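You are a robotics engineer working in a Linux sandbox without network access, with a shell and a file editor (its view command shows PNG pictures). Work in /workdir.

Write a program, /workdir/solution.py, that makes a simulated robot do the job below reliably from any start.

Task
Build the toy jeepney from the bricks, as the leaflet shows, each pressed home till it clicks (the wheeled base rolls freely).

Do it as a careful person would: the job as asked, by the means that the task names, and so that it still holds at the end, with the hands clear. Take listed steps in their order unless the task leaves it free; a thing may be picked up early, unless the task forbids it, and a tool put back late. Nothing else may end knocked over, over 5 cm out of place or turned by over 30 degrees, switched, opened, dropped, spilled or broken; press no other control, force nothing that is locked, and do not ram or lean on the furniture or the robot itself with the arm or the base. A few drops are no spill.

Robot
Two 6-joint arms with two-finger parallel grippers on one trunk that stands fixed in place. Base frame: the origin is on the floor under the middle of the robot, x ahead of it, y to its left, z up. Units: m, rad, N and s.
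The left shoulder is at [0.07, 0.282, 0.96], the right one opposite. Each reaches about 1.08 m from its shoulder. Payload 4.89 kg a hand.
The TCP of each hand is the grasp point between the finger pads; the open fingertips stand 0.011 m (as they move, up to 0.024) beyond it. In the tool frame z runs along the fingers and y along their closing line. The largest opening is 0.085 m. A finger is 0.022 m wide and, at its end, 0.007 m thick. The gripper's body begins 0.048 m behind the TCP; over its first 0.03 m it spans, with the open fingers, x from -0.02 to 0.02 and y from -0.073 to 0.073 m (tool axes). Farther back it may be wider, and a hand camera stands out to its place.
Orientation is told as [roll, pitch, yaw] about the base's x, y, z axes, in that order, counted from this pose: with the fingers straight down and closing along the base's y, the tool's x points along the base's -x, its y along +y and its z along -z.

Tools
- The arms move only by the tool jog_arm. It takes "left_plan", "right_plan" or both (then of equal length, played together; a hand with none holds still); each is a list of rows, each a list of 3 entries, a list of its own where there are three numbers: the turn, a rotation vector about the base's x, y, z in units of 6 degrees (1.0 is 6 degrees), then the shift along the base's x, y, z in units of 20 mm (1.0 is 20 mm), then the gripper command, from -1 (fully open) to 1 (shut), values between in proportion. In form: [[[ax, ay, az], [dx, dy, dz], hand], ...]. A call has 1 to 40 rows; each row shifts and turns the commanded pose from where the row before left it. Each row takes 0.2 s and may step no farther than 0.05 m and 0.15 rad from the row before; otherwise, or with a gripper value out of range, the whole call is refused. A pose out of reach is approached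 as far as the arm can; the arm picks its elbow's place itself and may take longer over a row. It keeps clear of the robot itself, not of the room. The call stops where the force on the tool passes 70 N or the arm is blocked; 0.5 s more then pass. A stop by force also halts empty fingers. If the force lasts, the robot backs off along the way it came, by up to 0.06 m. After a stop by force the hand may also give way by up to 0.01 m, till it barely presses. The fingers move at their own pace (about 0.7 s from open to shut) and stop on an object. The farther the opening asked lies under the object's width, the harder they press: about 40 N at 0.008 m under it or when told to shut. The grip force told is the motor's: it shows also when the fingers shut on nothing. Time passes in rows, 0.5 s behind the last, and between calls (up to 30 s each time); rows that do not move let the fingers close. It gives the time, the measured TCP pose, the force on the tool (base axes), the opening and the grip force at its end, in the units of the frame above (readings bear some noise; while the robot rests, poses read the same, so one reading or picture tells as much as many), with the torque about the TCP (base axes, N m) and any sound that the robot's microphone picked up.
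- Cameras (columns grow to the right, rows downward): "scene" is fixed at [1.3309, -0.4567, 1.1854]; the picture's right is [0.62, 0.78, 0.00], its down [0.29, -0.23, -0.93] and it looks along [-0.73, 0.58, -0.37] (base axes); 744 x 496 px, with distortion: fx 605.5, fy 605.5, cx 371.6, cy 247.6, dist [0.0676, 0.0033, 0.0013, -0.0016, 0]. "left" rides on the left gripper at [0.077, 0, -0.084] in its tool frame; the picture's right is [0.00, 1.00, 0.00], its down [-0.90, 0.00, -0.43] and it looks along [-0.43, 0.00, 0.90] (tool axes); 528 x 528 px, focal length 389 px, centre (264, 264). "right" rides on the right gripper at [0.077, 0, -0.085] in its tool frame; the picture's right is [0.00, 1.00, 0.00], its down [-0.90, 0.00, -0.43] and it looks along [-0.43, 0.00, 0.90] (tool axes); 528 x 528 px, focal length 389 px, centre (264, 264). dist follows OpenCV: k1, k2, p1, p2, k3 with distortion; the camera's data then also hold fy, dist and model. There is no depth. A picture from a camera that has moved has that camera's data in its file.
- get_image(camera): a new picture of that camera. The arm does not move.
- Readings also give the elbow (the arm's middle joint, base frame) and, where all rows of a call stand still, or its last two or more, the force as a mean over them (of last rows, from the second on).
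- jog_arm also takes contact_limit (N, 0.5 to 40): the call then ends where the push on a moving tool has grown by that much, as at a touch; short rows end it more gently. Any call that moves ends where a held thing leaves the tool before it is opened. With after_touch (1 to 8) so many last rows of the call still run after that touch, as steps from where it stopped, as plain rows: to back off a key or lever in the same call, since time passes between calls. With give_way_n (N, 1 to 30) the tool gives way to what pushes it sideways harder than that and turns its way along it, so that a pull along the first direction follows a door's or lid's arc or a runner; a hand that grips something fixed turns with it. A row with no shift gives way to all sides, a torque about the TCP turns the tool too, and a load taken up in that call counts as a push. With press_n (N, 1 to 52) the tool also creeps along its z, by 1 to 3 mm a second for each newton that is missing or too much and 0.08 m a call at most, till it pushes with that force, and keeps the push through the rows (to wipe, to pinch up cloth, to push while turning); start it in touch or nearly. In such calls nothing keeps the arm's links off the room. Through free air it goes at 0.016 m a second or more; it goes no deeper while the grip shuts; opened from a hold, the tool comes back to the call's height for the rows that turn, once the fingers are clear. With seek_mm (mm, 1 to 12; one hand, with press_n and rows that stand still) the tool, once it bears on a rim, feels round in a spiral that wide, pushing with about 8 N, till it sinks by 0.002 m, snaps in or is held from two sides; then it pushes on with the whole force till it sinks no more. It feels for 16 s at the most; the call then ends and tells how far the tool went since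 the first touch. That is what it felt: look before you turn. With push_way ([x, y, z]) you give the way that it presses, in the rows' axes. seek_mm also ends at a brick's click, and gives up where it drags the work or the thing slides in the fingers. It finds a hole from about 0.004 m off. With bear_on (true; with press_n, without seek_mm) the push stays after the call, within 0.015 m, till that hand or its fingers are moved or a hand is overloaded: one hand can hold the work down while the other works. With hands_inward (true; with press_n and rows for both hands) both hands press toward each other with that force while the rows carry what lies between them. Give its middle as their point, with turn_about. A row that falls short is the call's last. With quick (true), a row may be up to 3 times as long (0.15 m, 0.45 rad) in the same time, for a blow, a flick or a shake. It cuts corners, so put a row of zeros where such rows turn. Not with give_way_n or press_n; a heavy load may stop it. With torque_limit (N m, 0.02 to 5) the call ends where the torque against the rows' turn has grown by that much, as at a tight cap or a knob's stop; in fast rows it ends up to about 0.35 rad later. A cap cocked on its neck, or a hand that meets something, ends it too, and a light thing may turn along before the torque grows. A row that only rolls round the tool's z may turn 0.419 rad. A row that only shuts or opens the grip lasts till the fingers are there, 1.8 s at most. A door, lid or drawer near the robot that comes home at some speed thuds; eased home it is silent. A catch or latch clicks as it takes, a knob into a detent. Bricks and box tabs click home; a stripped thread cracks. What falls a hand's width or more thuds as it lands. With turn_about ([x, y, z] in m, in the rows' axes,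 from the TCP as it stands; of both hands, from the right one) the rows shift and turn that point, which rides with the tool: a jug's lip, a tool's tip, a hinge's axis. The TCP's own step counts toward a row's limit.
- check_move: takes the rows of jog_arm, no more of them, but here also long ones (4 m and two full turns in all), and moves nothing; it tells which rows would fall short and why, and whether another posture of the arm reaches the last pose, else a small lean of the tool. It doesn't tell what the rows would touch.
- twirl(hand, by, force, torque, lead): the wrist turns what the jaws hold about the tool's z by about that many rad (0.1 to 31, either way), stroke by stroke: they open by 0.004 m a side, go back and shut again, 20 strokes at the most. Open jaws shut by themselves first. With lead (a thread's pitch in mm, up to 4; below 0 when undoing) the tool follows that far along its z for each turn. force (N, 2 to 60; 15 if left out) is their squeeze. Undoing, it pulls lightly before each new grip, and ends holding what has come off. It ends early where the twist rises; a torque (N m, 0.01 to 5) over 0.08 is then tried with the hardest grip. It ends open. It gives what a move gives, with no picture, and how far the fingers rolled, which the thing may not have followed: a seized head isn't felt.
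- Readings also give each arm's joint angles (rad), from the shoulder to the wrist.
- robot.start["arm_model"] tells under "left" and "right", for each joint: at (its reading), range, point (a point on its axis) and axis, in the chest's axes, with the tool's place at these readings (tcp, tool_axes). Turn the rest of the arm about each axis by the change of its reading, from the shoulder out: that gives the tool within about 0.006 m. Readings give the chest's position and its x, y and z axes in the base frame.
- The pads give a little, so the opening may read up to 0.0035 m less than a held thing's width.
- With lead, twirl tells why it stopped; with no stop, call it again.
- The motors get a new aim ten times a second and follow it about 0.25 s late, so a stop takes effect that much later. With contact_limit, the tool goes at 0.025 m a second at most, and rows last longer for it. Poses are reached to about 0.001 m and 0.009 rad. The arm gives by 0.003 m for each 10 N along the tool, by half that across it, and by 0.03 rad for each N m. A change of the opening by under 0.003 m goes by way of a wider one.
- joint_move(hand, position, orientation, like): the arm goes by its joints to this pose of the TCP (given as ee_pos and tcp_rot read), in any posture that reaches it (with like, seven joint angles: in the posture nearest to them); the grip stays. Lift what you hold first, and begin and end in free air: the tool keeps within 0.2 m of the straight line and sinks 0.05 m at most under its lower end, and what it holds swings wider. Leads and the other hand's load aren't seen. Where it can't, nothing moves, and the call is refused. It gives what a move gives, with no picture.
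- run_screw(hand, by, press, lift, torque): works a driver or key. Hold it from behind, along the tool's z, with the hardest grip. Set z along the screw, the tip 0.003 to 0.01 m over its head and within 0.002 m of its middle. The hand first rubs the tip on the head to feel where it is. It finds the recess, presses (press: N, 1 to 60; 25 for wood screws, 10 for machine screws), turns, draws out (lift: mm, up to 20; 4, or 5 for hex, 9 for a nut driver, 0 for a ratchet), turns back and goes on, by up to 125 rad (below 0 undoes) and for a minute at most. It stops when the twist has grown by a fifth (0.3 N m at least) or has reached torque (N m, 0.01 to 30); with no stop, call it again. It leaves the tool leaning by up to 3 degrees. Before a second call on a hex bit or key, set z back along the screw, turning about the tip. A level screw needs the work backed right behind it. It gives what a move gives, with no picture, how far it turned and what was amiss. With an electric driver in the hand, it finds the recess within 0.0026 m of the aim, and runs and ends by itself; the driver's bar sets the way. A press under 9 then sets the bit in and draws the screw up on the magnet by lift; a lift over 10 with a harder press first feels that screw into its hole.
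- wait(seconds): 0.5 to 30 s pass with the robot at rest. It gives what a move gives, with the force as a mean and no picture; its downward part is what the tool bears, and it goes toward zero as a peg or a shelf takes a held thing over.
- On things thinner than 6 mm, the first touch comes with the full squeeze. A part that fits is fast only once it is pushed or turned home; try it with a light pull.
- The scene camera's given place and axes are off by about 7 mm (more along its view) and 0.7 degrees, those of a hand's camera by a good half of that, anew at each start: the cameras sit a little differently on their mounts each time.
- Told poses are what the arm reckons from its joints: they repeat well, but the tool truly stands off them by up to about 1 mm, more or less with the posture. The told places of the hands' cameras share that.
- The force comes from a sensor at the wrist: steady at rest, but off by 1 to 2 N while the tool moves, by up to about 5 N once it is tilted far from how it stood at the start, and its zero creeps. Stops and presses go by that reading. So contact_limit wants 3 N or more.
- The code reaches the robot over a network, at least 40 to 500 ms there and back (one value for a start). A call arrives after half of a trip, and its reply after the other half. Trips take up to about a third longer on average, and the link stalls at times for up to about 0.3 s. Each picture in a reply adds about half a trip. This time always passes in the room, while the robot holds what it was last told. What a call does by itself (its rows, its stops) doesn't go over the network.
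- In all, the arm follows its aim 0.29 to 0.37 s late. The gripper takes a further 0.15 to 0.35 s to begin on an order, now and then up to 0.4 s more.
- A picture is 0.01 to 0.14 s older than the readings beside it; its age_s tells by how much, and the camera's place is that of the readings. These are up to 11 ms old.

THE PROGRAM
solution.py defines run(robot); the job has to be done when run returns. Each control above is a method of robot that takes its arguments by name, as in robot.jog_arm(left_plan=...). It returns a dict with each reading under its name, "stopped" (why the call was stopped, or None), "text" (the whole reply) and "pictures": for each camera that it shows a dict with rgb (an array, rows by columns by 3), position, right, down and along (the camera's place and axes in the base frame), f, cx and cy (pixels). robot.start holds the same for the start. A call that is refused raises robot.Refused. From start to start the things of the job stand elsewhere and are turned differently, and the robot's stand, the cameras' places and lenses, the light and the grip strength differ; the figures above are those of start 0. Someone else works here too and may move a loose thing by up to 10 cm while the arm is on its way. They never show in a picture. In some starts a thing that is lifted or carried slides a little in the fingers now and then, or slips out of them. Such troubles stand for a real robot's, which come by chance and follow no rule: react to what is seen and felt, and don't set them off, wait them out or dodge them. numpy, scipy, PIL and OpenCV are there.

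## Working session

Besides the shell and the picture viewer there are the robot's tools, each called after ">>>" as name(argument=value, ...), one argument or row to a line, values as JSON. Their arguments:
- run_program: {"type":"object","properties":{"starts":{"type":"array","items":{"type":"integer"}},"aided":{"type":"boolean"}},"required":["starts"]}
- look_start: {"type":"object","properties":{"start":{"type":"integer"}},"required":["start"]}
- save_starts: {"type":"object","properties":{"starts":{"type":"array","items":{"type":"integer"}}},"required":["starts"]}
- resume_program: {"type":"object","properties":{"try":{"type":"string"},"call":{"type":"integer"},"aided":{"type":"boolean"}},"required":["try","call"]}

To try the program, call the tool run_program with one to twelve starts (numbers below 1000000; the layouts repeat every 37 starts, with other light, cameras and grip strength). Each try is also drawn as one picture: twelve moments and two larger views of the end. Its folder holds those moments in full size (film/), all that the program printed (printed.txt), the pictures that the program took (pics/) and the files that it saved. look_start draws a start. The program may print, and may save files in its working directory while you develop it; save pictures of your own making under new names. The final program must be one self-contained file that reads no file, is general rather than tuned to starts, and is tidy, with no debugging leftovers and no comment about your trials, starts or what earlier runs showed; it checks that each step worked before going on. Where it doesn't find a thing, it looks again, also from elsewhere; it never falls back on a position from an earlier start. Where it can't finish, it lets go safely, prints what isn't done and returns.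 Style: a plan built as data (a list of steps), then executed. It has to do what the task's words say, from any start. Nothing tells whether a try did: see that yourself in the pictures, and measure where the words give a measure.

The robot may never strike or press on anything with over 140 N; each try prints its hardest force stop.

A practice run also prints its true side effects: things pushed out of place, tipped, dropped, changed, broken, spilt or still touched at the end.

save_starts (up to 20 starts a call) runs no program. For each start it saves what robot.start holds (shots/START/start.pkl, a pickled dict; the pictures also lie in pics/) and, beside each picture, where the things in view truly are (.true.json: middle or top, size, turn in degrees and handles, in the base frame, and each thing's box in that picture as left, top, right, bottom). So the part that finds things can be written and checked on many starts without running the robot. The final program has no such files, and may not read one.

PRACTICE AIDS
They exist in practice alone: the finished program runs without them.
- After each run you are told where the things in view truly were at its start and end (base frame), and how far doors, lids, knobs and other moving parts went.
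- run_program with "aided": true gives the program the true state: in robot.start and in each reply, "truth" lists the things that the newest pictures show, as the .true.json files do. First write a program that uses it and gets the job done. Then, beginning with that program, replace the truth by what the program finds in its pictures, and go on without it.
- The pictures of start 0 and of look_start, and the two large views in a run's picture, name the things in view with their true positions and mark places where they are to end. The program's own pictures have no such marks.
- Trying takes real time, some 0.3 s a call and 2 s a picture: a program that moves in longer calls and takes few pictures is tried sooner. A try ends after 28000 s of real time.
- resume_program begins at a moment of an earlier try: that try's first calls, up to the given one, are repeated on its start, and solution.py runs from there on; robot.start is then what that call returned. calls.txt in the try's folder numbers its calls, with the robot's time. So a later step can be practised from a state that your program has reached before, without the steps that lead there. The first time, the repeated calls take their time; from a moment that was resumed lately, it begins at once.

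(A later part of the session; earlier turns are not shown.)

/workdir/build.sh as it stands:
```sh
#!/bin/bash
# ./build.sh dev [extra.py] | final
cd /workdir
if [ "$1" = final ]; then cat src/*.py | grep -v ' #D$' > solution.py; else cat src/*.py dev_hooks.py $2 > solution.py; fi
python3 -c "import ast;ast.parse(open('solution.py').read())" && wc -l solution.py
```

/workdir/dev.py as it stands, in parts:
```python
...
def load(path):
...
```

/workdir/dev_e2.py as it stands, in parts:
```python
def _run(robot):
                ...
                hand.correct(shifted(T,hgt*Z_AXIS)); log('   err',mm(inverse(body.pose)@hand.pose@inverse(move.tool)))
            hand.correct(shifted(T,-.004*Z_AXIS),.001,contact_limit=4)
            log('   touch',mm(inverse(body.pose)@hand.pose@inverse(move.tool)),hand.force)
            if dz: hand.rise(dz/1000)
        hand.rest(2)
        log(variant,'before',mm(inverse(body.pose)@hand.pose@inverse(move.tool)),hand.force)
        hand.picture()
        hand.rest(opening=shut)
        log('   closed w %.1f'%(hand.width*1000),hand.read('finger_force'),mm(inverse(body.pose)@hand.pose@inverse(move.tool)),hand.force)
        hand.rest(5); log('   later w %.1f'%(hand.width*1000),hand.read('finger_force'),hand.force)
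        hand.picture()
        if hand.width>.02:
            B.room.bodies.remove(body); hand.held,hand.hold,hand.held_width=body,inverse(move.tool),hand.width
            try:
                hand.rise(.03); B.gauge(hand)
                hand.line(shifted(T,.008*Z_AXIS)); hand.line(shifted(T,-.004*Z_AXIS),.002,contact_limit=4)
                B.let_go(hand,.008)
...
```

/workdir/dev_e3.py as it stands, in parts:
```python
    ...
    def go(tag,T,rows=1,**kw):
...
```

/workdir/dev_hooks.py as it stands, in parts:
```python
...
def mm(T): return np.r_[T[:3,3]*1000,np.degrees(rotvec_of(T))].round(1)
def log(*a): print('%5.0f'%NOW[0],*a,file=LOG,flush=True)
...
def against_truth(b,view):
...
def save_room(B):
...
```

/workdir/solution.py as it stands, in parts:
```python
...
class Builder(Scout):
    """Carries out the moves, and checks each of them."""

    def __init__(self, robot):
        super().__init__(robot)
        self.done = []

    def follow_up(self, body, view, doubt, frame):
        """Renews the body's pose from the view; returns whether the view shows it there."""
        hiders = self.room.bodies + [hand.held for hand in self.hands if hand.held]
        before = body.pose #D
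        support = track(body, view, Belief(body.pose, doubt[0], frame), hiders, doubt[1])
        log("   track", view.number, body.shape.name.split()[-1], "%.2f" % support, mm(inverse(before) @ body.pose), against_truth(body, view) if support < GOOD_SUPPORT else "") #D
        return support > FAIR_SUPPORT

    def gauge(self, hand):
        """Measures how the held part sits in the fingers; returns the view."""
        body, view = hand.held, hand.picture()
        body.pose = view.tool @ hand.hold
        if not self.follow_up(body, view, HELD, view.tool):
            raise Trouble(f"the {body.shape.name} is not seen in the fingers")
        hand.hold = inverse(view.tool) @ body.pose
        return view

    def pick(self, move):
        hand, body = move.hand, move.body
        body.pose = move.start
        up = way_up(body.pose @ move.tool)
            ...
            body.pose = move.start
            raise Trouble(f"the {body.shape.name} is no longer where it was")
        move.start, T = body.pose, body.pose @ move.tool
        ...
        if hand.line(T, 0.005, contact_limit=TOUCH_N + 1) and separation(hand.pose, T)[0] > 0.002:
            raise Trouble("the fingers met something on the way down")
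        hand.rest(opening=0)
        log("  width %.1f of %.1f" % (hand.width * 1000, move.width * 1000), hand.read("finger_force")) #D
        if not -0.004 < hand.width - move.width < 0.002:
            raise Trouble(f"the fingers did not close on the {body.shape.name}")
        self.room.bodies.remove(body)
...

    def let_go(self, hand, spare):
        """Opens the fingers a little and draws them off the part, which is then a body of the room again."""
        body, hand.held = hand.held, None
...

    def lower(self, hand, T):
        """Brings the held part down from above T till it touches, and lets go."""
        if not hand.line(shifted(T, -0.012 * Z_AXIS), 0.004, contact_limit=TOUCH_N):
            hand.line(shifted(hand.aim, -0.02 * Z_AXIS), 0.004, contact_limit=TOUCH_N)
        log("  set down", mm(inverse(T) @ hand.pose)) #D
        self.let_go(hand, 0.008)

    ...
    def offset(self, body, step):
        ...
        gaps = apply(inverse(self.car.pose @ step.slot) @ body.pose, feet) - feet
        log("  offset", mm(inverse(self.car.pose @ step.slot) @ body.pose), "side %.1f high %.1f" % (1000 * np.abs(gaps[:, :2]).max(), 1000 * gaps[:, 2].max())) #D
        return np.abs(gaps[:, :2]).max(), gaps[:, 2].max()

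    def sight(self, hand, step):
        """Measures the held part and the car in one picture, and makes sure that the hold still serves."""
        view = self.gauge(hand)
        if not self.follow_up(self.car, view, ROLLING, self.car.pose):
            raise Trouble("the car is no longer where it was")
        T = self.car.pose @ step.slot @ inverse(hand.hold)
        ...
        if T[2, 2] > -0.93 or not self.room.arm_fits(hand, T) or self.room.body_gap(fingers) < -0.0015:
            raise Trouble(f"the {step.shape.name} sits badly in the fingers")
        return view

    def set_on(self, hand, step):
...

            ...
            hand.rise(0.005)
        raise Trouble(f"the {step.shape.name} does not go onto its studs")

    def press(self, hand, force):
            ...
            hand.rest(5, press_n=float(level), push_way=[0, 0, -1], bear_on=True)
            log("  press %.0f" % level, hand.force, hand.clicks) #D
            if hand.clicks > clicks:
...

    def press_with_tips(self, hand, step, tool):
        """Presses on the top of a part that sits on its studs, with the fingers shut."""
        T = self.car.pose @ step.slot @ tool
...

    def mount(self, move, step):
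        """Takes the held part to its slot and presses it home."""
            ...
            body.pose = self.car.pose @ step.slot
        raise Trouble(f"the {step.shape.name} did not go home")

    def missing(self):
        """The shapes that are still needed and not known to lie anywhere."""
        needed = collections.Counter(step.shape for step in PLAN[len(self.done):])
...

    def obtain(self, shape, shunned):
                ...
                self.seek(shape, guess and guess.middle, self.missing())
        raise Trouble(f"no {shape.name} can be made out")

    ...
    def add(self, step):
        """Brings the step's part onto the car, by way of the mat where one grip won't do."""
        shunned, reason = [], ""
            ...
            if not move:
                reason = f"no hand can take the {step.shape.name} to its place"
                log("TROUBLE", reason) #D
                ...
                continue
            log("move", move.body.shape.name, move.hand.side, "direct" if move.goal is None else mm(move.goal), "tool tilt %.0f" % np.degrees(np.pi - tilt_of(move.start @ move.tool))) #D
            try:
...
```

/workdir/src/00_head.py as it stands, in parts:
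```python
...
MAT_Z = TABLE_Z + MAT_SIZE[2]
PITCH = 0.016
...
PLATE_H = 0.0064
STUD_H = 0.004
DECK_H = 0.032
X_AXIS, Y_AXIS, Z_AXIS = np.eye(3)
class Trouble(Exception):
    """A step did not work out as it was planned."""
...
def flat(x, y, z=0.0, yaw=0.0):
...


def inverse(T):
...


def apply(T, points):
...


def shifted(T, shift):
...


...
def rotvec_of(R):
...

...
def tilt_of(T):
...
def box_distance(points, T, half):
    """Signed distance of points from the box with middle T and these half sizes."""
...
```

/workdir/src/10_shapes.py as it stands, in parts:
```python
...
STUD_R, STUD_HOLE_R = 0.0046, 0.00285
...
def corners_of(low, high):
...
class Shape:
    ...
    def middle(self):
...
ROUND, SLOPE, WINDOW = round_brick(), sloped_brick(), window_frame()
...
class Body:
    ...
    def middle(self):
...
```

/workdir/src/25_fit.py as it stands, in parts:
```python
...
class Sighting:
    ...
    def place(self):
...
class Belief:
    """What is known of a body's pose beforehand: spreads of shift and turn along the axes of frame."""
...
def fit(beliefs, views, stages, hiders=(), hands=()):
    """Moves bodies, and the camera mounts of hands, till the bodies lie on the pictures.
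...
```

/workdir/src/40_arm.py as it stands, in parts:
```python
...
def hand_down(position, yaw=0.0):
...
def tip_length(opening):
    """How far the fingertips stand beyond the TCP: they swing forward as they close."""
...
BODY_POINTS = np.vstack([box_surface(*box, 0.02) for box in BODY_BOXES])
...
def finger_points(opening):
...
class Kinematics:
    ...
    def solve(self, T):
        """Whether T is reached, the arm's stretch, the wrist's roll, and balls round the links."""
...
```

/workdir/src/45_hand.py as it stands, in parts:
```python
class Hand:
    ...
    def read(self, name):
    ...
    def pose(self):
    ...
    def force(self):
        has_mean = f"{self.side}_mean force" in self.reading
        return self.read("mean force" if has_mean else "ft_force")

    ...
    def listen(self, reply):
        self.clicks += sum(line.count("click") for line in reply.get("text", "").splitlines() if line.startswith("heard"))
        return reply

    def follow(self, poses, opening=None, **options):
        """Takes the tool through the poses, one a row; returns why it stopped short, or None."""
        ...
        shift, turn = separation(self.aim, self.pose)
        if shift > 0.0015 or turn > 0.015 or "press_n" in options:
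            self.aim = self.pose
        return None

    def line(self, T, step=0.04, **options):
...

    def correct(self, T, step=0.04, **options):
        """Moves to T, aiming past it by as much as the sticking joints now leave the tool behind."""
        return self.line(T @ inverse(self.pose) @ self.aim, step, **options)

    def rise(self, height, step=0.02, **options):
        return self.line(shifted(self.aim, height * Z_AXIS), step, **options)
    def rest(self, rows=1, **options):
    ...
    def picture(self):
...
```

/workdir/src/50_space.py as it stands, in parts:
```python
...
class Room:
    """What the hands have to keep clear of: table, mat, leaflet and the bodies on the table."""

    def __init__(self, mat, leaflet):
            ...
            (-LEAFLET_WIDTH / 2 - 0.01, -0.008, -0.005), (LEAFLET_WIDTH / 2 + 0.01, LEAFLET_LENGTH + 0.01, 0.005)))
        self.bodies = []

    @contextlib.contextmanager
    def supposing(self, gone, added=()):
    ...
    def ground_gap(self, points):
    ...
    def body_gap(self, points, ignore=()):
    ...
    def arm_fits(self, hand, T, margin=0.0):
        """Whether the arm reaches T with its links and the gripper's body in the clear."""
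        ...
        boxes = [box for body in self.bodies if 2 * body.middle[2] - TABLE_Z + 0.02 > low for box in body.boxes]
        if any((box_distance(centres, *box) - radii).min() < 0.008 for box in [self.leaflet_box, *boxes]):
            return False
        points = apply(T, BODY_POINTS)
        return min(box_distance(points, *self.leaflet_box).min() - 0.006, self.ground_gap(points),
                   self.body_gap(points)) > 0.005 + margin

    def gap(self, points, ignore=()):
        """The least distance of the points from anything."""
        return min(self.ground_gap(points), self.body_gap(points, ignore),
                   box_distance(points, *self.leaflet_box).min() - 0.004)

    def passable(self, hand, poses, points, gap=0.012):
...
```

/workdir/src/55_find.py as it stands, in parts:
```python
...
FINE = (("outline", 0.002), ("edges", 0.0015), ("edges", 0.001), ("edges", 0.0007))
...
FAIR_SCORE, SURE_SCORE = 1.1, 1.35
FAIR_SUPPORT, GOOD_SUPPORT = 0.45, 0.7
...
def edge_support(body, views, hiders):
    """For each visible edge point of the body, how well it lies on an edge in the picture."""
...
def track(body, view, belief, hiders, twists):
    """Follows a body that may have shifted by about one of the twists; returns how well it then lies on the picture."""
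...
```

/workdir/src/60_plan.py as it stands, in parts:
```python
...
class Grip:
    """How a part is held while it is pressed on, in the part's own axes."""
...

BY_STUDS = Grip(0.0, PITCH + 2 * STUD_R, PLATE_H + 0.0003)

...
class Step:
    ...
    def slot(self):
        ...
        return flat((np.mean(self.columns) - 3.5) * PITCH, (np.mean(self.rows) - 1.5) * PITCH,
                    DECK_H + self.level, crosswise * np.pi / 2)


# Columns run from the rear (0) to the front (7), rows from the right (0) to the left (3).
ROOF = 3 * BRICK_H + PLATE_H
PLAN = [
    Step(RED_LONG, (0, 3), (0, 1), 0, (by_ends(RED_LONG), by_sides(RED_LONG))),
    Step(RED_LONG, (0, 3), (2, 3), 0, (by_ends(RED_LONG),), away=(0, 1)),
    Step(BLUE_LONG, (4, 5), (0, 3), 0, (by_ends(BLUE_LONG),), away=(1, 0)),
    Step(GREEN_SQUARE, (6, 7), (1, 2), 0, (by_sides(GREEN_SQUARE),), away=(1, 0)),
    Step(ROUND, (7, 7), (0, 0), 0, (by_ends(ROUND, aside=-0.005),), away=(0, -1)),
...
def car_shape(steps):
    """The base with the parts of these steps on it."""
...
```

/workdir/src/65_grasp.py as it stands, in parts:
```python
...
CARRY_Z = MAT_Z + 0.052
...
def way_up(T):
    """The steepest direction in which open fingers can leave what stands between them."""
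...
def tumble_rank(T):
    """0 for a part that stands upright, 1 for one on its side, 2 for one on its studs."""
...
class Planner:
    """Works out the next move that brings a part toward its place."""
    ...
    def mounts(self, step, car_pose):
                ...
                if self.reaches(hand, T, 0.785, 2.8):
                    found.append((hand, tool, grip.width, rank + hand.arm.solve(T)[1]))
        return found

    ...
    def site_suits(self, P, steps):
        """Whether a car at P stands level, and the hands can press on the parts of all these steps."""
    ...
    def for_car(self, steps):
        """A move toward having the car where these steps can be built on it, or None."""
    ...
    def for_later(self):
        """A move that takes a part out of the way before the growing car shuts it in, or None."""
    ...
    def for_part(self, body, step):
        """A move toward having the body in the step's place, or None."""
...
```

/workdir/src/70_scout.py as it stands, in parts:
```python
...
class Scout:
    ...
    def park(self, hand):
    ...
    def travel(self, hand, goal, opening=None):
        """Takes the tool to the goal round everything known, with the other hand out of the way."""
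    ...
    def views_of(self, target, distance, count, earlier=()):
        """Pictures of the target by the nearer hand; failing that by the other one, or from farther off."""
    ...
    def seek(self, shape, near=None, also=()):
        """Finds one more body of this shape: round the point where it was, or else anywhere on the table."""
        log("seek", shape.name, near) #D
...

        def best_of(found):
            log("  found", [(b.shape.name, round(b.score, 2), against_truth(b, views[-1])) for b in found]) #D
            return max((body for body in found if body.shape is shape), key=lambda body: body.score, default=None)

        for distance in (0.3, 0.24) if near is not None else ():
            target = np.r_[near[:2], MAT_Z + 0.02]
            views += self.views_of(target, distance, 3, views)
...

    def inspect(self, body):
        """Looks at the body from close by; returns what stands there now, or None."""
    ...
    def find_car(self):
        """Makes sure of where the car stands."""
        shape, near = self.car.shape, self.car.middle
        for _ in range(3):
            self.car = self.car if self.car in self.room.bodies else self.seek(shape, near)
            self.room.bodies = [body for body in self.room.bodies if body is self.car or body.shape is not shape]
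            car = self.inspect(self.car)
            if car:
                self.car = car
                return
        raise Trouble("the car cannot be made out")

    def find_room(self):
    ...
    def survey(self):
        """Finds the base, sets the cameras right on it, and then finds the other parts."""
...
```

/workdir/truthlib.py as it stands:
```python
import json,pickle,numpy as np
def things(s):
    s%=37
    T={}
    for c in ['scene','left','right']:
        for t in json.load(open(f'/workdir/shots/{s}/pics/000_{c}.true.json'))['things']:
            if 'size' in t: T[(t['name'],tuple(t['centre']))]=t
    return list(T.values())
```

View /workdir/viz/a.png

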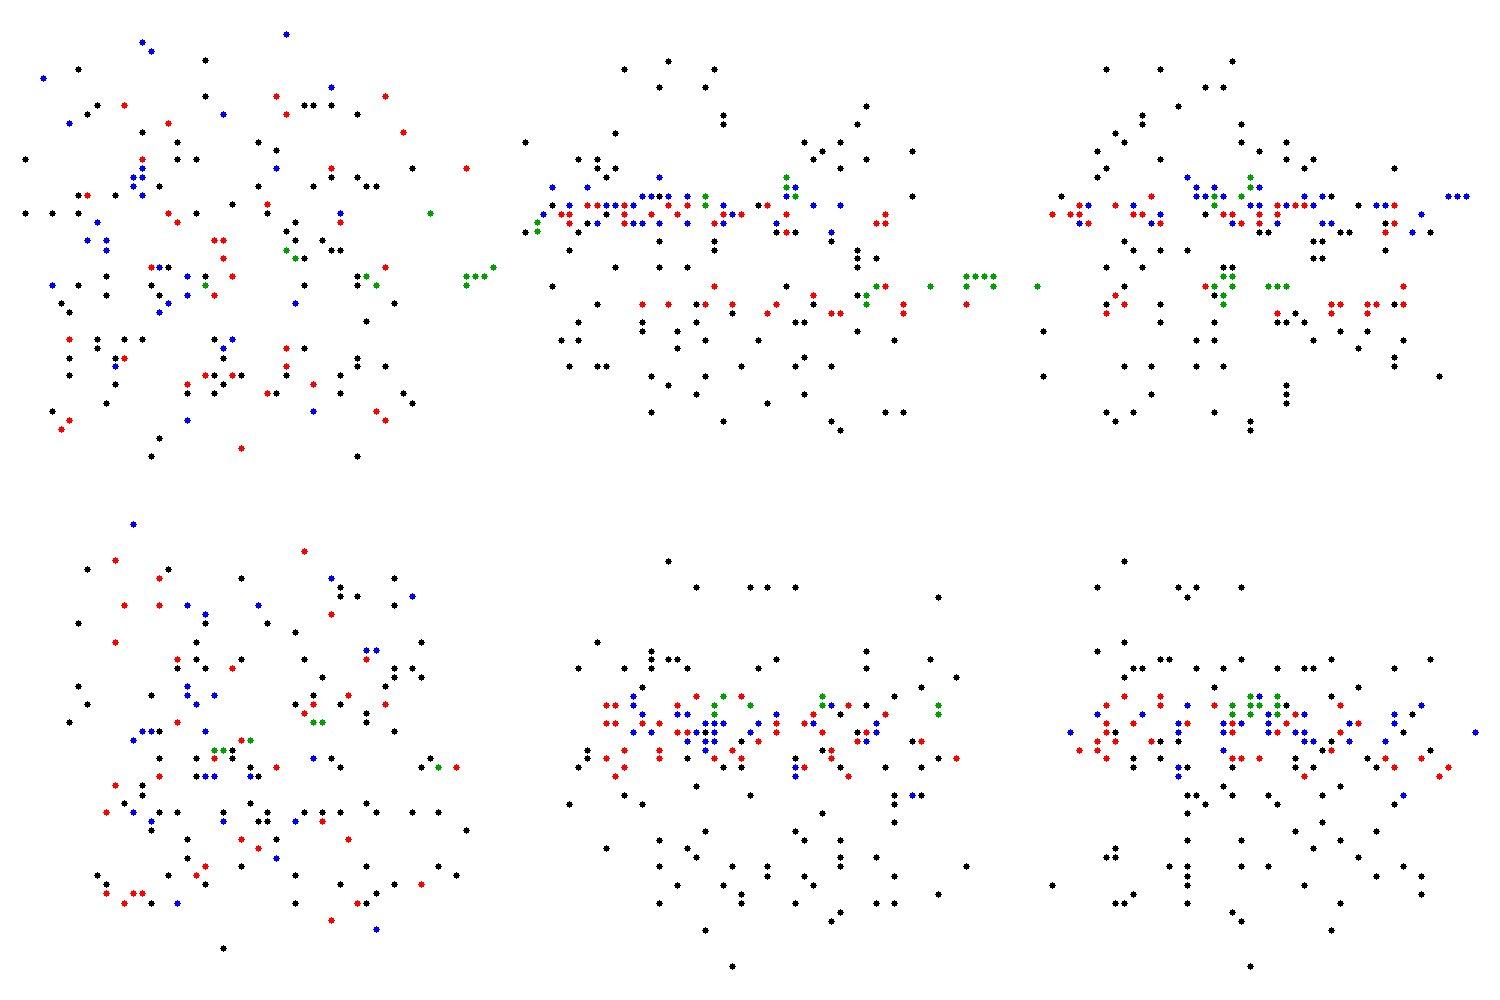

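```bash
cd /workdir && cat > t22.py <<'E'
exec(open('dev.py').read())
np.set_printoptions(precision=2,linewidth=220)
for s in (2,0):
    R=pickle.load(open(f'runs/016_start{s}/q.pkl','rb')); A=hand_down((0.6,-0.05,0.9),0.5)
    r=[x for x in R if x[0]=='x']
    last=None
    for x in r:
        p=(x[3][:3,3]-A[:3,3])*1000
        if last is None or np.abs(p-last).max()>.25: print('%.2f'%((x[1][0,3]-.6)*1000),p,np.degrees(rotvec_of(x[3]@inverse(A))),((x[4]-r[0][4])*1000).round(1), (x[2][:3,3]-x[1][:3,3])*1000)
        last=p
    r=[x for x in R if x[0]=='rand']
    c=np.array([x[1][:3,3]-A[:3,3] for x in r])*1000; p=np.array([x[3][:3,3]-A[:3,3] for x in r])*1000
    # search for lattice directions
    best=[]
    g=np.stack(np.meshgrid(*[np.arange(-1.6,1.6,.04)]*2,np.arange(0,1.6,.04)),-1).reshape(-1,3); g=g[np.linalg.norm(g,axis=1)>.55]
    a=np.abs(np.exp(2j*np.pi*(g@p.T)).mean(1))
    for k in range(5):
        i=a.argmax(); print('freq',g[i],'%.2f'%a[i]); a[np.linalg.norm(g-g[i],axis=1)<.3]=0; a[np.linalg.norm(g+g[i],axis=1)<.3]=0
    d=np.diff(c,axis=0); e=(p-c)[1:]
    print('corr with step',[round(np.corrcoef(d[:,k],e[:,k])[0,1],2) for k in range(3)])
E
python3 t22.py
```

```text
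0.00 [-0.3  0.   0.6] [ 0.21 -0.02  0.11] [0. 0. 0. 0. 0. 0. 0.] [0. 0. 0.]
0.60 [0.7 0.3 0.4] [0.15 0.08 0.11] [ 0.  3.  0. -4. -1.  0.  0.] [0. 0. 0.]
1.95 [ 2.1 -0.2  0.4] [0.2  0.11 0.06] [-2.  3.  0. -6. -3.  0. -2.] [0. 0. 0.]
1.50 [0.8 0.3 0.6] [0.26 0.01 0.11] [ 0.  2.  0. -4. -1.  0.  0.] [0. 0. 0.]
0.15 [0.  0.1 0.5] [0.26 0.01 0.11] [0. 0. 0. 0. 0. 0. 0.] [0. 0. 0.]
freq [-1.32 -0.44  1.28] 0.34
freq [1.04 1.36 0.36] 0.34
freq [ 0.4  -0.88  0.04] 0.34
freq [1.12 1.36 0.72] 0.33
freq [0.04 0.   0.88] 0.32
corr with step [np.float64(-0.33), np.float64(-0.17), np.float64(-0.18)]
0.00 [-0.5 -0.4  0.6] [ 0.31  0.04 -0.34] [0. 0. 0. 0. 0. 0. 0.] [0. 0. 0.]
0.90 [ 0.5 -0.1  0.6] [ 0.31  0.04 -0.34] [ 0.  4.  0. -3. -1.  0. -2.] [0. 0. 0.]
1.95 [ 2.4 -0.4 -0.4] [-0.46  0.01  0.12] [  1.  11.   0. -12.  -7.  12.  -7.] [0. 0. 0.]
2.85 [ 3.2  0.2 -0.4] [-0.46  0.01  0.12] [  3.  12.   0. -15.  -8.  12.  -7.] [0. 0. 0.]
2.40 [ 2.6 -0.3 -0.3] [-0.46  0.01  0.12] [  1.  11.   0. -12.  -7.  12.  -7.] [0. 0. 0.]
1.20 [ 2.   0.4 -0.4] [-0.46  0.01  0.12] [  3.  11.   0. -12.  -7.  12.  -5.] [0. 0. 0.]
0.60 [ 1.4 -0.4 -0.4] [-0.46  0.01  0.12] [ 3.  7.  0. -8. -5. 12. -5.] [0. 0. 0.]
freq [-0.36  1.    0.2 ] 0.33
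freq [0.08 0.64 1.2 ] 0.31
freq [-0.88  1.28  0.32] 0.31
freq [ 1.16 -1.12  0.68] 0.30
freq [0.36 1.04 0.48] 0.30
corr with step [np.float64(-0.29), np.float64(-0.23), np.float64(-0.17)]
```

```bash
cd /workdir && cat > t22.py <<'E'
import cv2,numpy as np,pickle
ims=[cv2.imread(f'shots/{s}/pics/000_scene.png') for s in (0,1,2,6,12,17)]
print([i.shape for i in ims])
cv2.imwrite('viz/a.png',np.vstack([np.hstack(ims[:2]),np.hstack(ims[2:4]),np.hstack(ims[4:])]))
M=pickle.load(open('mats.pkl','rb'))
for s in range(37):
    m=M[s]; m=m if isinstance(m,np.ndarray) else m[0]
    print(s,m[:2,3].round(2),round(np.degrees(np.arctan2(m[1,0],m[0,0]))),end=' | ')
E
python3 t22.py
```

```text
[(496, 744, 3), (496, 744, 3), (496, 744, 3), (496, 744, 3), (496, 744, 3), (496, 744, 3)]
0 [0.66 0.15] 0 | 1 [0.67 0.05] 0 | 2 [ 0.72 -0.01] -45 | 3 [0.66 0.05] 0 | 4 [0.67 0.08] 1 | 5 [0.71 0.15] 0 | 6 [0.67 0.15] 0 | 7 [0.62 0.07] -1 | 8 [0.65 0.05] 0 | 9 [0.73 0.1 ] 0 | 10 [0.68 0.05] 0 | 11 [0.64 0.1 ] -1 | 12 [ 0.72 -0.02] -45 | 13 [ 0.78 -0.01] -46 | 14 [0.76 0.1 ] 0 | 15 [ 0.71 -0.08] -45 | 16 [0.72 0.08] 1 | 17 [0.86 0.11] -46 | 18 [0.72 0.1 ] 0 | 19 [ 0.64 -0.07] -45 | 20 [ 0.71 -0.08] -45 | 21 [ 0.65 -0.08] -45 | 22 [0.71 0.05] 0 | 23 [ 0.72 -0.01] -45 | 24 [ 0.72 -0.02] -45 | 25 [0.77 0.2 ] 91 | 26 [0.67 0.05] 0 | 27 [ 0.94 -0.21] 80 | 28 [0.69 0.15] 0 | 29 [0.66 0.05] 0 | 30 [ 0.78 -0.01] -45 | 31 [0.66 0.05] 0 | 32 [0.73 0.05] 0 | 33 [ 0.72 -0.02] -43 | 34 [0.79 0.07] -46 | 35 [0.65 0.1 ] 0 | 36 [0.68 0.1 ] 0 | 
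```

View /workdir/viz/a.png

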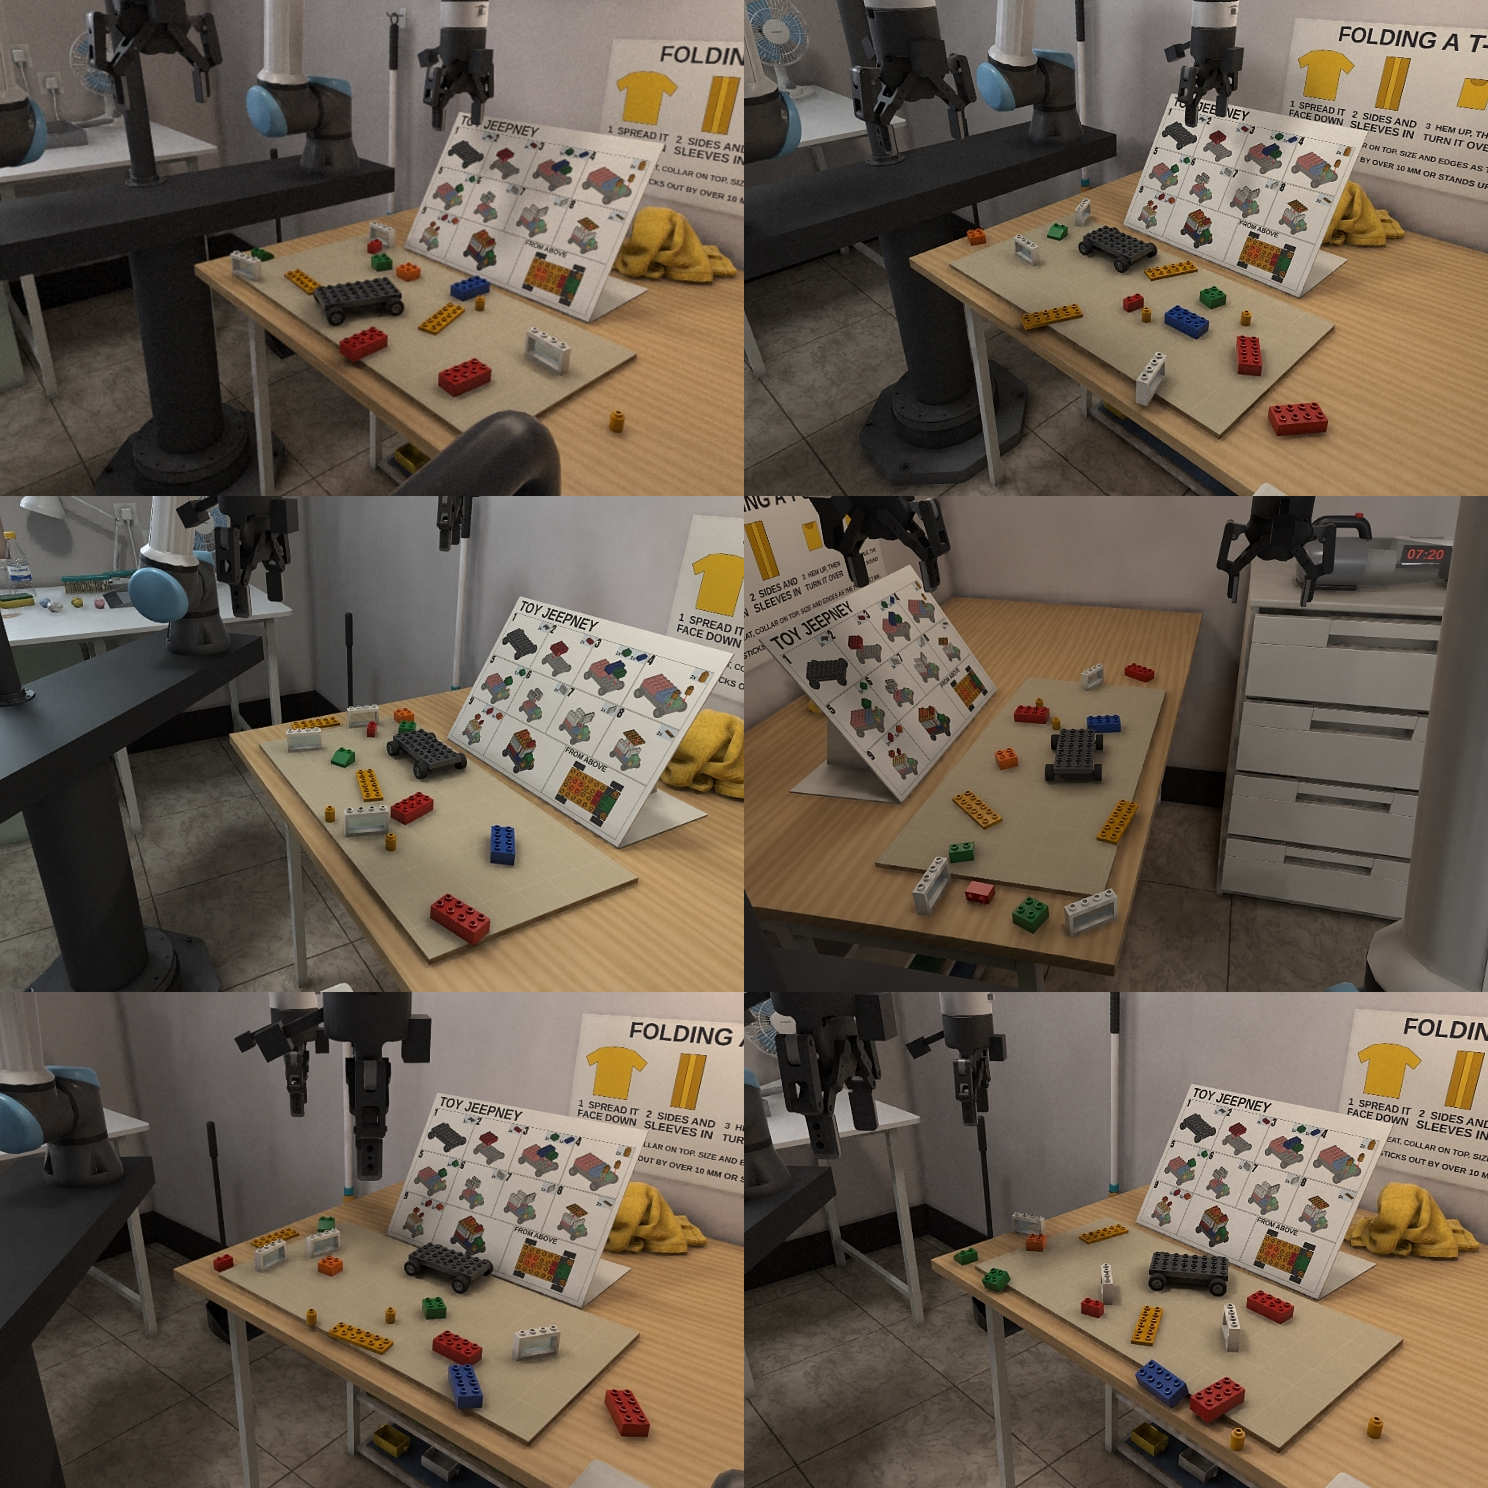

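```bash
cd /workdir && python3 - <<'E'
def sub(p,a,b,n=1):
    s=open(p).read(); assert s.count(a)>=1,(p,a); open(p,'w').write(s.replace(a,b) if n==0 else s.replace(a,b,n))
# hand
sub('src/45_hand.py','''    def correct(self, T, step=0.04, **options):
        """Moves to T, aiming past it by as much as the sticking joints now leave the tool behind."""
        return self.line(T @ inverse(self.pose) @ self.aim, step, **options)

''','''    def line_up(self, T, point):
        """Brings this point of the tool over where it is at T; the joints stick, so that may take some nudges."""
        self.line(T)
        for tolerance in np.linspace(0.00028, 0.0005, 7):
            gap = (apply(T, point) - apply(self.pose, point)) * [1, 1, 0]
            if np.linalg.norm(gap) < tolerance:
                break
            self.follow([shifted(self.aim, 0.7 * gap)])
        log("  lined up", (1000 * gap).round(2).tolist(), "tol %.2f" % (1000 * tolerance)) #D

''')
sub('src/45_hand.py','''        if shift > 0.0015 or turn > 0.015 or "press_n" in options:
            self.aim = self.pose
        return None
''','''        if shift > 0.002 or turn > 0.015 or "press_n" in options:
            self.aim = self.pose
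        else:
            self.aim = shifted(self.aim, 0.4 * (self.pose - self.aim)[:3, 3])
        return None
''')
sub('src/45_hand.py','''        self.clicks += sum(line.count("click") for line in reply.get("text", "").splitlines() if line.startswith("heard"))
''','''        sounds = [line for line in reply.get("text", "").splitlines() if line.startswith("heard")]
        self.clicks += sum(line.count("click") for line in sounds)
''')
# room
sub('src/50_space.py','''        self.bodies = []

    @contextlib''','''        self.drawers_box = (mat @ pose((0.72, -0.57, 0)), np.array([0.3, 0.3, 0.5]))
        self.bodies = []

    @contextlib''')
sub('src/50_space.py','"""What the hands have to keep clear of: table, mat, leaflet and the bodies on the table."""','"""What the hands have to keep clear of: table, mat, leaflet, the drawers nearby and the bodies on the table."""')
sub('src/50_space.py','''        if any((box_distance(centres, *box) - radii).min() < 0.008 for box in [self.leaflet_box, *boxes]):
            return False
        points = apply(T, BODY_POINTS)
        return min(box_distance(points, *self.leaflet_box).min() - 0.006, self.ground_gap(points),
                   self.body_gap(points)) > 0.005 + margin

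    def gap(self, points, ignore=()):
        """The least distance of the points from anything."""
        return min(self.ground_gap(points), self.body_gap(points, ignore),
                   box_distance(points, *self.leaflet_box).min() - 0.004)
''','''        if any((box_distance(centres, *box) - radii).min() < 0.008
               for box in [self.leaflet_box, self.drawers_box, *boxes]):
            return False
        return self.gap(apply(T, BODY_POINTS)) > 0.005 + margin

    def gap(self, points):
        """The least distance of the points from anything."""
        return min(self.ground_gap(points), self.body_gap(points),
                   *(box_distance(points, *box).min() - 0.005 for box in (self.leaflet_box, self.drawers_box)))
''')
# plan
sub('src/60_plan.py','BY_STUDS = Grip(0.0, PITCH + 2 * STUD_R, PLATE_H + 0.0003)','BY_STUDS = Grip(0.0, PITCH + 2 * STUD_R, PLATE_H - 0.0004)')
sub('src/60_plan.py','''                    DECK_H + self.level, crosswise * np.pi / 2)
''','''                    DECK_H + self.level, crosswise * np.pi / 2)

    @property
    def force(self):
        """The hardest press that the part's studs can need; more could tip the car and shoot it away."""
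        return min(6 + 6 * (np.ptp(self.columns) + 1) * (np.ptp(self.rows) + 1), 45)
''')
sub('src/65_grasp.py','''                    found.append((hand, tool, grip.width, rank + hand.arm.solve(T)[1]))''','''                    camera_side = (step.slot @ tool)[:2, 0] @ step.away
                    found.append((hand, tool, grip.width, rank + hand.arm.solve(T)[1] - 0.25 * camera_side))''')
E
cat > src/80_build.py <<'E'
# ---------------------------------------------------------------- building

# How far a body may be off what is believed of it, and the shifts and turns at which it is looked for again.
RESTING = (0.002, 0.002, 0.0003, 0.003, 0.003, 0.03), [(0.003, 0, 0, 0, 0, 0), (0, 0.003, 0, 0, 0, 0)]
ROLLING = (0.004, 0.004, 0.0005, 0.005, 0.005, 0.05), [(0.004, 0, 0, 0, 0, 0), (0, 0.003, 0, 0, 0, 0)]
PERCHED = (0.002, 0.002, 0.002, 0.05, 0.05, 0.05), [(0, 0, 0.003, 0, 0, 0), (0.003, 0, 0, 0, 0, 0)]
HELD = ((0.002, 0.0007, 0.002, 0.012, 0.05, 0.012),
        [(0.004, 0, 0, 0, 0, 0), (0, 0, 0.004, 0, 0, 0), (0, 0, 0, 0, 0.2, 0), (0, 0, 0, 0, 0.45, 0)])
# Where a part is tried, one after the other, if it comes down on top of the studs and not round them.
FEELING_ROUND = 0.0006 * np.array([(0, 0), (0, 0), (1, 0), (-1, 0), (0, 1), (0, -1), (0, 0)])
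HOVER = 0.0062
TOUCH_N = 4
MOVES_PER_PART = 14


class Builder(Scout):
    """Carries out the moves, and checks each of them."""

    def __init__(self, robot):
        super().__init__(robot)
        self.done = []

    def follow_up(self, body, view, doubt, frame):
        """Renews the body's pose from the view; returns whether the view shows it there."""
        hiders = self.room.bodies + [hand.held for hand in self.hands if hand.held]
        before = body.pose
        support = track(body, view, Belief(before, doubt[0], frame), hiders, doubt[1])
        log("   track", view.number, body.shape.name.split()[-1], "%.2f" % support, mm(inverse(before) @ body.pose), against_truth(body, view) if support < GOOD_SUPPORT else "") #D
        if support < FAIR_SUPPORT:
            body.pose = before
        return support >= FAIR_SUPPORT

    def gauge(self, hand):
        """Measures how the held part sits in the fingers; returns the view."""
        body, view = hand.held, hand.picture()
        body.pose = view.tool @ hand.hold
        if not self.follow_up(body, view, HELD, view.tool):
            raise Trouble(f"the {body.shape.name} is not seen in the fingers")
        hand.hold = inverse(view.tool) @ body.pose
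        return view

    def pick(self, move):
        """Grips the move's body and lifts it."""
        hand, body = move.hand, move.body
        body.pose = move.start
        up = way_up(body.pose @ move.tool)
        self.travel(hand, shifted(body.pose @ move.tool, 0.045 * up), move.opening)
        if not self.follow_up(body, hand.picture(), RESTING, body.pose if tumble_rank(body.pose) == 0 else np.eye(4)):
            raise Trouble(f"the {body.shape.name} is no longer where it was")
        move.start, T = body.pose, body.pose @ move.tool
        hand.line(shifted(T, 0.038 * up))
        if move.width == BY_STUDS.width:
            # The studs are so low that the fingertips have to rest on the plate.
            hand.line(shifted(T, 0.012 * up), 0.01, opening=move.width + 0.004)
            hand.line_up(shifted(T, 0.008 * up), np.zeros(3))
            hand.line(shifted(hand.aim, -0.013 * up), 0.001, contact_limit=TOUCH_N)
        else:
            hand.line(T, 0.005, contact_limit=TOUCH_N + 1)
        log("  down", mm(inverse(T) @ hand.pose)) #D
        if (hand.pose - T)[:3, 3] @ up > 0.002:
            raise Trouble("the fingers met something on the way down")
        hand.rest(opening=0)
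        log("  width %.1f of %.1f" % (hand.width * 1000, move.width * 1000), hand.read("finger_force")) #D
        if not -0.004 < hand.width - move.width < 0.002:
            raise Trouble(f"the fingers did not close on the {body.shape.name}")
        self.room.bodies.remove(body)
        hand.held, hand.hold, hand.held_width = body, inverse(move.tool), hand.width
        hand.rise(max(CARRY_Z - apply(body.pose, body.shape.corners)[:, 2].min(), 0.02))
        self.gauge(hand)

    def let_go(self, hand, spare):
        """Opens the fingers a little and draws them off the part, which is then a body of the room again."""
        body, hand.held = hand.held, None
        body.pose = hand.pose @ hand.hold
        self.room.bodies.append(body)
        hand.rest(opening=hand.held_width + spare)
        hand.line(shifted(hand.aim, 0.045 * way_up(hand.aim)), 0.015)

    def lower(self, hand, T):
        """Brings the held part down from above T till it touches, and lets go."""
        if not hand.line(shifted(T, -0.012 * Z_AXIS), 0.004, contact_limit=TOUCH_N):
            hand.rise(-0.02, 0.004, contact_limit=TOUCH_N)
        log("  set down", mm(inverse(T) @ hand.pose)) #D
        self.let_go(hand, 0.008)

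    def set_down(self, hand, goal):
        self.travel(hand, shifted(goal @ inverse(hand.hold), (CARRY_Z - MAT_Z) * Z_AXIS))
        with contextlib.suppress(Trouble):
            self.gauge(hand)
        hand.line(shifted(goal @ inverse(hand.hold), 0.04 * Z_AXIS))
        self.lower(hand, goal @ inverse(hand.hold))

    def offset(self, body, step):
        """How far the body is off its slot: sideways at most, and in height at its middle."""
        feet = corners_of((*-body.shape.size[:2] / 2, 0), (*body.shape.size[:2] / 2, 0)) * (body.shape is not ROUND)
        turns = [flat(0, 0, 0, 2 * np.pi * k / body.shape.turns) for k in range(body.shape.turns)]
        gaps = min((apply(inverse(self.car.pose @ step.slot) @ body.pose @ turn, feet) - feet for turn in turns),
                   key=np.linalg.norm)
        log("  offset", mm(inverse(self.car.pose @ step.slot) @ body.pose), "side %.1f high %.1f" % (1000 * np.abs(gaps[:, :2]).max(), 1000 * gaps[:, 2].mean())) #D
        return np.abs(gaps[:, :2]).max(), gaps[:, 2].mean()

    def sight(self, hand, step):
        """Measures the held part and the car in one picture, and makes sure that the hold still serves."""
        view = self.gauge(hand)
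        if not self.follow_up(self.car, view, ROLLING, self.car.pose):
            raise Trouble("the car is no longer where it was")
        T = self.car.pose @ step.slot @ inverse(hand.hold)
        fingers = apply(T, finger_points(hand.width))
        if T[2, 2] > -0.93 or not self.room.arm_fits(hand, T) or self.room.body_gap(fingers) < -0.0025:
            raise Trouble(f"the {step.shape.name} sits badly in the fingers")

    def set_on(self, hand, step):
        """Sets the held part on its studs, and presses it as hard as it can be without sliding in the fingers."""
        def over(height, aside):
            return self.car.pose @ flat(*aside, height) @ step.slot @ inverse(hand.hold)

        def sunk_to(limit):
            self.sight(hand, step)
            sideways, height = self.offset(hand.held, step)
            return sideways < 0.001 and height < limit

        high, away = self.car.shape.size[2] + STUD_H + 0.016 - step.slot[2, 3], np.array(step.away)
        self.travel(hand, over(high, 0.003 * away))
        self.sight(hand, step)
        hand.line(over(high - 0.006, 0.003 * away))
        hand.line(over(HOVER + 0.001, 0.002 * away), 0.005, contact_limit=TOUCH_N)
        for aside in FEELING_ROUND:
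            self.sight(hand, step)
            hand.line_up(over(HOVER, aside + 0.0001 * away), hand.hold[:3, 3])
            hand.rise(-HOVER - 0.001, 0.001, contact_limit=TOUCH_N)
            if not hand.clicks and sunk_to(0.0034 if step.shape is ROUND else 0.0045):
                self.press(hand, min(step.force, 0.6 * float(hand.read("finger_force"))))
                if not hand.clicks and sunk_to(0.0036):
                    return
            if hand.clicks:
                return
            hand.rise(0.004)
        raise Trouble(f"the {step.shape.name} does not go onto its studs")

    def press(self, hand, force):
        """Presses straight down, harder and harder, till a click, up to this force, or till something gives way."""
        clicks, height = hand.clicks, hand.pose[2, 3]
        for level in [*np.arange(9, force - 3, 9), force]:
            hand.rest(5, press_n=float(level), push_way=[0, 0, -1], bear_on=True)
            log("  press %.0f" % level, hand.force, hand.clicks, "sunk %.1f" % (1000 * (height - hand.pose[2, 3]))) #D
            if height - hand.pose[2, 3] > 0.007:
                return
            if hand.clicks > clicks:
                break
        hand.rest(2, press_n=float(level), push_way=[0, 0, -1])
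        log("  eased", hand.read("ft_force"), hand.clicks) #D

    def press_with_tips(self, hand, step, tool):
        """Presses on the top of a part that sits on its studs, with the fingers shut."""
        T = self.car.pose @ step.slot @ tool
        T[2, 3] += step.shape.size[2] + STUD_H + tip_length(0) - tool[2, 3]
        self.travel(hand, shifted(T, 0.02 * Z_AXIS))
        hand.rest(opening=0)
        hand.line(shifted(T, -0.002 * Z_AXIS), 0.003, contact_limit=TOUCH_N)
        self.press(hand, step.force)
        hand.rise(0.03)
        hand.rest(opening=0.06)

    def press_home(self, hand, body, step, tool):
        """Looks at a part that stands on its studs, and presses till it has clicked and is flush."""
        for presses in range(4):
            view = hand.picture()
            if not (self.follow_up(self.car, view, ROLLING, self.car.pose)
                    and self.follow_up(body, view, PERCHED, body.pose)):
                break
            sideways, height = self.offset(body, step)
            if sideways < 0.002 and height < 0.0013 and (hand.clicks or presses == 3):
                self.room.bodies.remove(body)
                self.done.append(step)
                self.car.shape = car_shape(self.done)
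                return
            if sideways > 0.0015 or height > 0.0039 or presses == 3:
                break
            self.press_with_tips(hand, step, tool)
            body.pose = self.car.pose @ step.slot
        raise Trouble(f"the {step.shape.name} did not go home")

    def missing(self):
        """The shapes that are still needed and not known to lie anywhere."""
        needed = collections.Counter(step.shape for step in PLAN[len(self.done):])
        return list((needed - collections.Counter(body.shape for body in self.room.bodies)).elements())

    def obtain(self, step, shunned):
        """A loose part for the step that has just been seen from close by."""
        shape, seen = step.shape, []
        for _ in range(8):
            bodies = [body for body in self.room.bodies if body.shape.colour == shape.colour and body not in seen
                      and (body.shape is shape or body.score < SURE_SCORE + 0.1 or shape.colour == "green")]
            guess = min(bodies, default=None, key=lambda body: (
                body.shape is not shape, any(np.linalg.norm(body.middle - point) < 0.01 for point in shunned),
                np.linalg.norm(body.middle - apply(self.car.pose, step.slot[:3, 3]))))
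            body = guess and self.inspect(guess)
            if body and body.shape is shape:
                return body
            seen.append(body)
            if not guess or (not body and shape in self.missing()):
                return self.seek(shape, guess and guess.middle, self.missing())
        raise Trouble(f"no {shape.name} can be made out")

    def choose(self, body, step):
        """The next move for this step, after a fresh look at whatever else it moves; or None."""
        for fresh in (False, True):
            planner, steps = Planner(self.room, self.hands, self.car), PLAN[len(self.done):]
            move = (not planner.site_suits(self.car.pose, steps) and planner.for_car(steps)
                    or step.shape is WINDOW and planner.for_later() or planner.for_part(body, step))
            if fresh or not move or move.body is body:
                return move
            if move.body is self.car:
                self.find_car()
            else:
                self.inspect(move.body)

    def advance(self, step, shunned):
        """Makes one move toward having the step done."""
        body = self.obtain(step, shunned)
        sideways, height = self.offset(body, step)
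        mounts = Planner(self.room, self.hands, self.car).mounts(step, self.car.pose)
        if mounts and sideways < 0.0015 and height < 0.003:
            hand, tool, _, _ = min(mounts, key=lambda mount: mount[3])
            self.travel(hand, shifted(self.car.pose @ step.slot @ tool, 0.045 * Z_AXIS), 0.06)
            return self.press_home(hand, body, step, tool)
        move = self.choose(body, step)
        if not move:
            shunned.append(body.middle)
            raise Trouble(f"no hand can take the {step.shape.name} to its place")
        log("move", move.body.shape.name, move.hand.side, "direct" if move.goal is None else mm(move.goal), "tool tilt %.0f" % np.degrees(np.pi - tilt_of(move.start @ move.tool))) #D
        self.move, hand = move, move.hand
        self.pick(move)
        if move.goal is None:
            hand.clicks = 0
            self.set_on(hand, step)
            self.let_go(hand, 0.005)
            self.press_home(hand, move.body, step, move.tool)
        else:
            self.set_down(hand, move.goal)
            if move.body is self.car:
                self.find_car()

    def free_hand(self):
        """After trouble in a move: puts back what the hand still holds, and lifts the hand clear."""
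        hand = self.move.hand
        if hand.held and hand.width > hand.held_width - 0.004:
            with contextlib.suppress(Trouble):
                hand.rise(0.02)
                self.set_down(hand, self.move.start)
        if hand.held and hand.width > hand.held_width - 0.004:
            with contextlib.suppress(Trouble):
                self.lower(hand, shifted(hand.aim, (MAT_Z - (hand.aim @ hand.hold)[2, 3]) * Z_AXIS))
        hand.held, where = None, hand.pose[:3, 3]
        hand.rest(opening=max(hand.opening, hand.width + 0.005))
        hand.line(shifted(hand.aim, max(CARRY_Z + 0.03 - where[2], 0.03) * way_up(hand.aim)), 0.015)
        return where

    def recover(self):
        """Frees the hand, and looks for the car and for a part that was lost."""
        body, where = self.move.body, self.free_hand()
        self.move = None
        self.find_car()
        if body not in self.room.bodies and body.shape is not self.car.shape:
            self.seek(body.shape, where, self.missing())

    def add(self, step):
        """Brings the step's part onto the car, by way of the mat where one grip won't do."""
        shunned, trouble = [], Trouble(f"the {step.shape.name} does not get to its place")
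        for _ in range(MOVES_PER_PART):
            try:
                if self.move:
                    self.recover()
                self.advance(step, shunned)
                self.move = None
            except Trouble as error:
                trouble = error
                log("TROUBLE", error) #D
            if step in self.done:
                return
            if len(shunned) > 3:
                break
        raise trouble

    def doubtful_steps(self):
        """Looks the finished car over from all round; returns the steps whose parts are not seen in place."""
        views = self.views_of(self.car.middle, 0.2, 4)
        fit({self.car: Belief(self.car.pose, ROLLING[0], self.car.pose)}, views, FINE[1:], self.room.bodies)
        members = self.car.members
        log("final", [round(float(edge_support(m, views, members).mean()), 2) for m in members]) #D
        return [step for step, member in zip(self.done, members[1:])
                if edge_support(member, views, members).mean() < FAIR_SUPPORT]

    def retire(self):
        """Leaves both hands empty and clear of the work."""
        if self.move:
            self.free_hand()
        for hand in self.hands if self.room else ():
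            try:
                self.park(hand)
            except Trouble:
                hand.rise(0.1, contact_limit=TOUCH_N)


E
python3 - <<'E'
def sub(p,a,b):
    s=open(p).read(); assert s.count(a)>=1,(p,a); open(p,'w').write(s.replace(a,b,1))
sub('/workdir/src/80_build.py','''        self.done = []
''','''        self.done = []
        self.move = None
''')
sub('/workdir/src/70_scout.py','''        def best_of(found):
            log("  found", [(b.shape.name, round(b.score, 2), against_truth(b, views[-1])) for b in found]) #D
            return max((body for body in found if body.shape is shape), key=lambda body: body.score, default=None)
''','''        def best_of(found):
            log("  found", [(b.shape.name, round(float(b.score), 2), against_truth(b, views[-1])) for b in found]) #D
            closer = (self.inspect(body) for body in sorted(found, key=lambda body: -body.score)
                      if body.shape.colour == shape.colour)
            return next((body for body in closer if body and body.shape is shape), None)
''')
sub('/workdir/src/70_scout.py','''        """Finds one more body of this shape: round the point where it was, or else anywhere on the table."""''','''        """Finds and inspects one more body of this shape: near the point where it was, or anywhere on the table."""''')
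sub('/workdir/src/70_scout.py','''        shape, near = self.car.shape, self.car.middle
        for _ in range(3):
            self.car = self.car if self.car in self.room.bodies else self.seek(shape, near)
            self.room.bodies = [body for body in self.room.bodies if body is self.car or body.shape is not shape]
            car = self.inspect(self.car)
            if car:
                self.car = car
                return
        raise Trouble("the car cannot be made out")
''','''        car = self.car in self.room.bodies and self.inspect(self.car) or self.seek(self.car.shape, self.car.middle)
        self.room.bodies = [body for body in self.room.bodies if body is car or body.shape is not car.shape]
        self.car = car
''')
E
cat > src/90_run.py <<'E'
def run(robot):
    builder = Builder(robot)
    try:
        builder.survey()
        save_room(builder) #D
        for step in PLAN:
            log("STEP", PLAN.index(step), step.shape.name) #D
            builder.add(step)
        doubtful = builder.doubtful_steps()
        print("Not seen in place: " + ", ".join(step.shape.name for step in doubtful) if doubtful
              else "The jeepney is built.")
    except (Trouble, robot.Refused) as trouble:
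        left = PLAN[len(builder.done):]
        print(f"Stopped: {trouble}. Not done: " + (", ".join(step.shape.name for step in left) or "the last look"))
    finally:
        builder.retire()
E
./build.sh dev; grep -n "gap(" src/*.py | grep -v "def \|ground_gap\|body_gap"
```

```text
2018 solution.py
src/50_space.py:79:        return self.gap(apply(T, BODY_POINTS)) > 0.005 + margin
src/50_space.py:87:        return all(self.arm_fits(hand, T) and self.gap(apply(T, points)) > gap for T in poses)
src/50_space.py:100:            least = min(0.012, *(self.gap(apply(T, points)) - 0.001 for T in (start, goal)))
```

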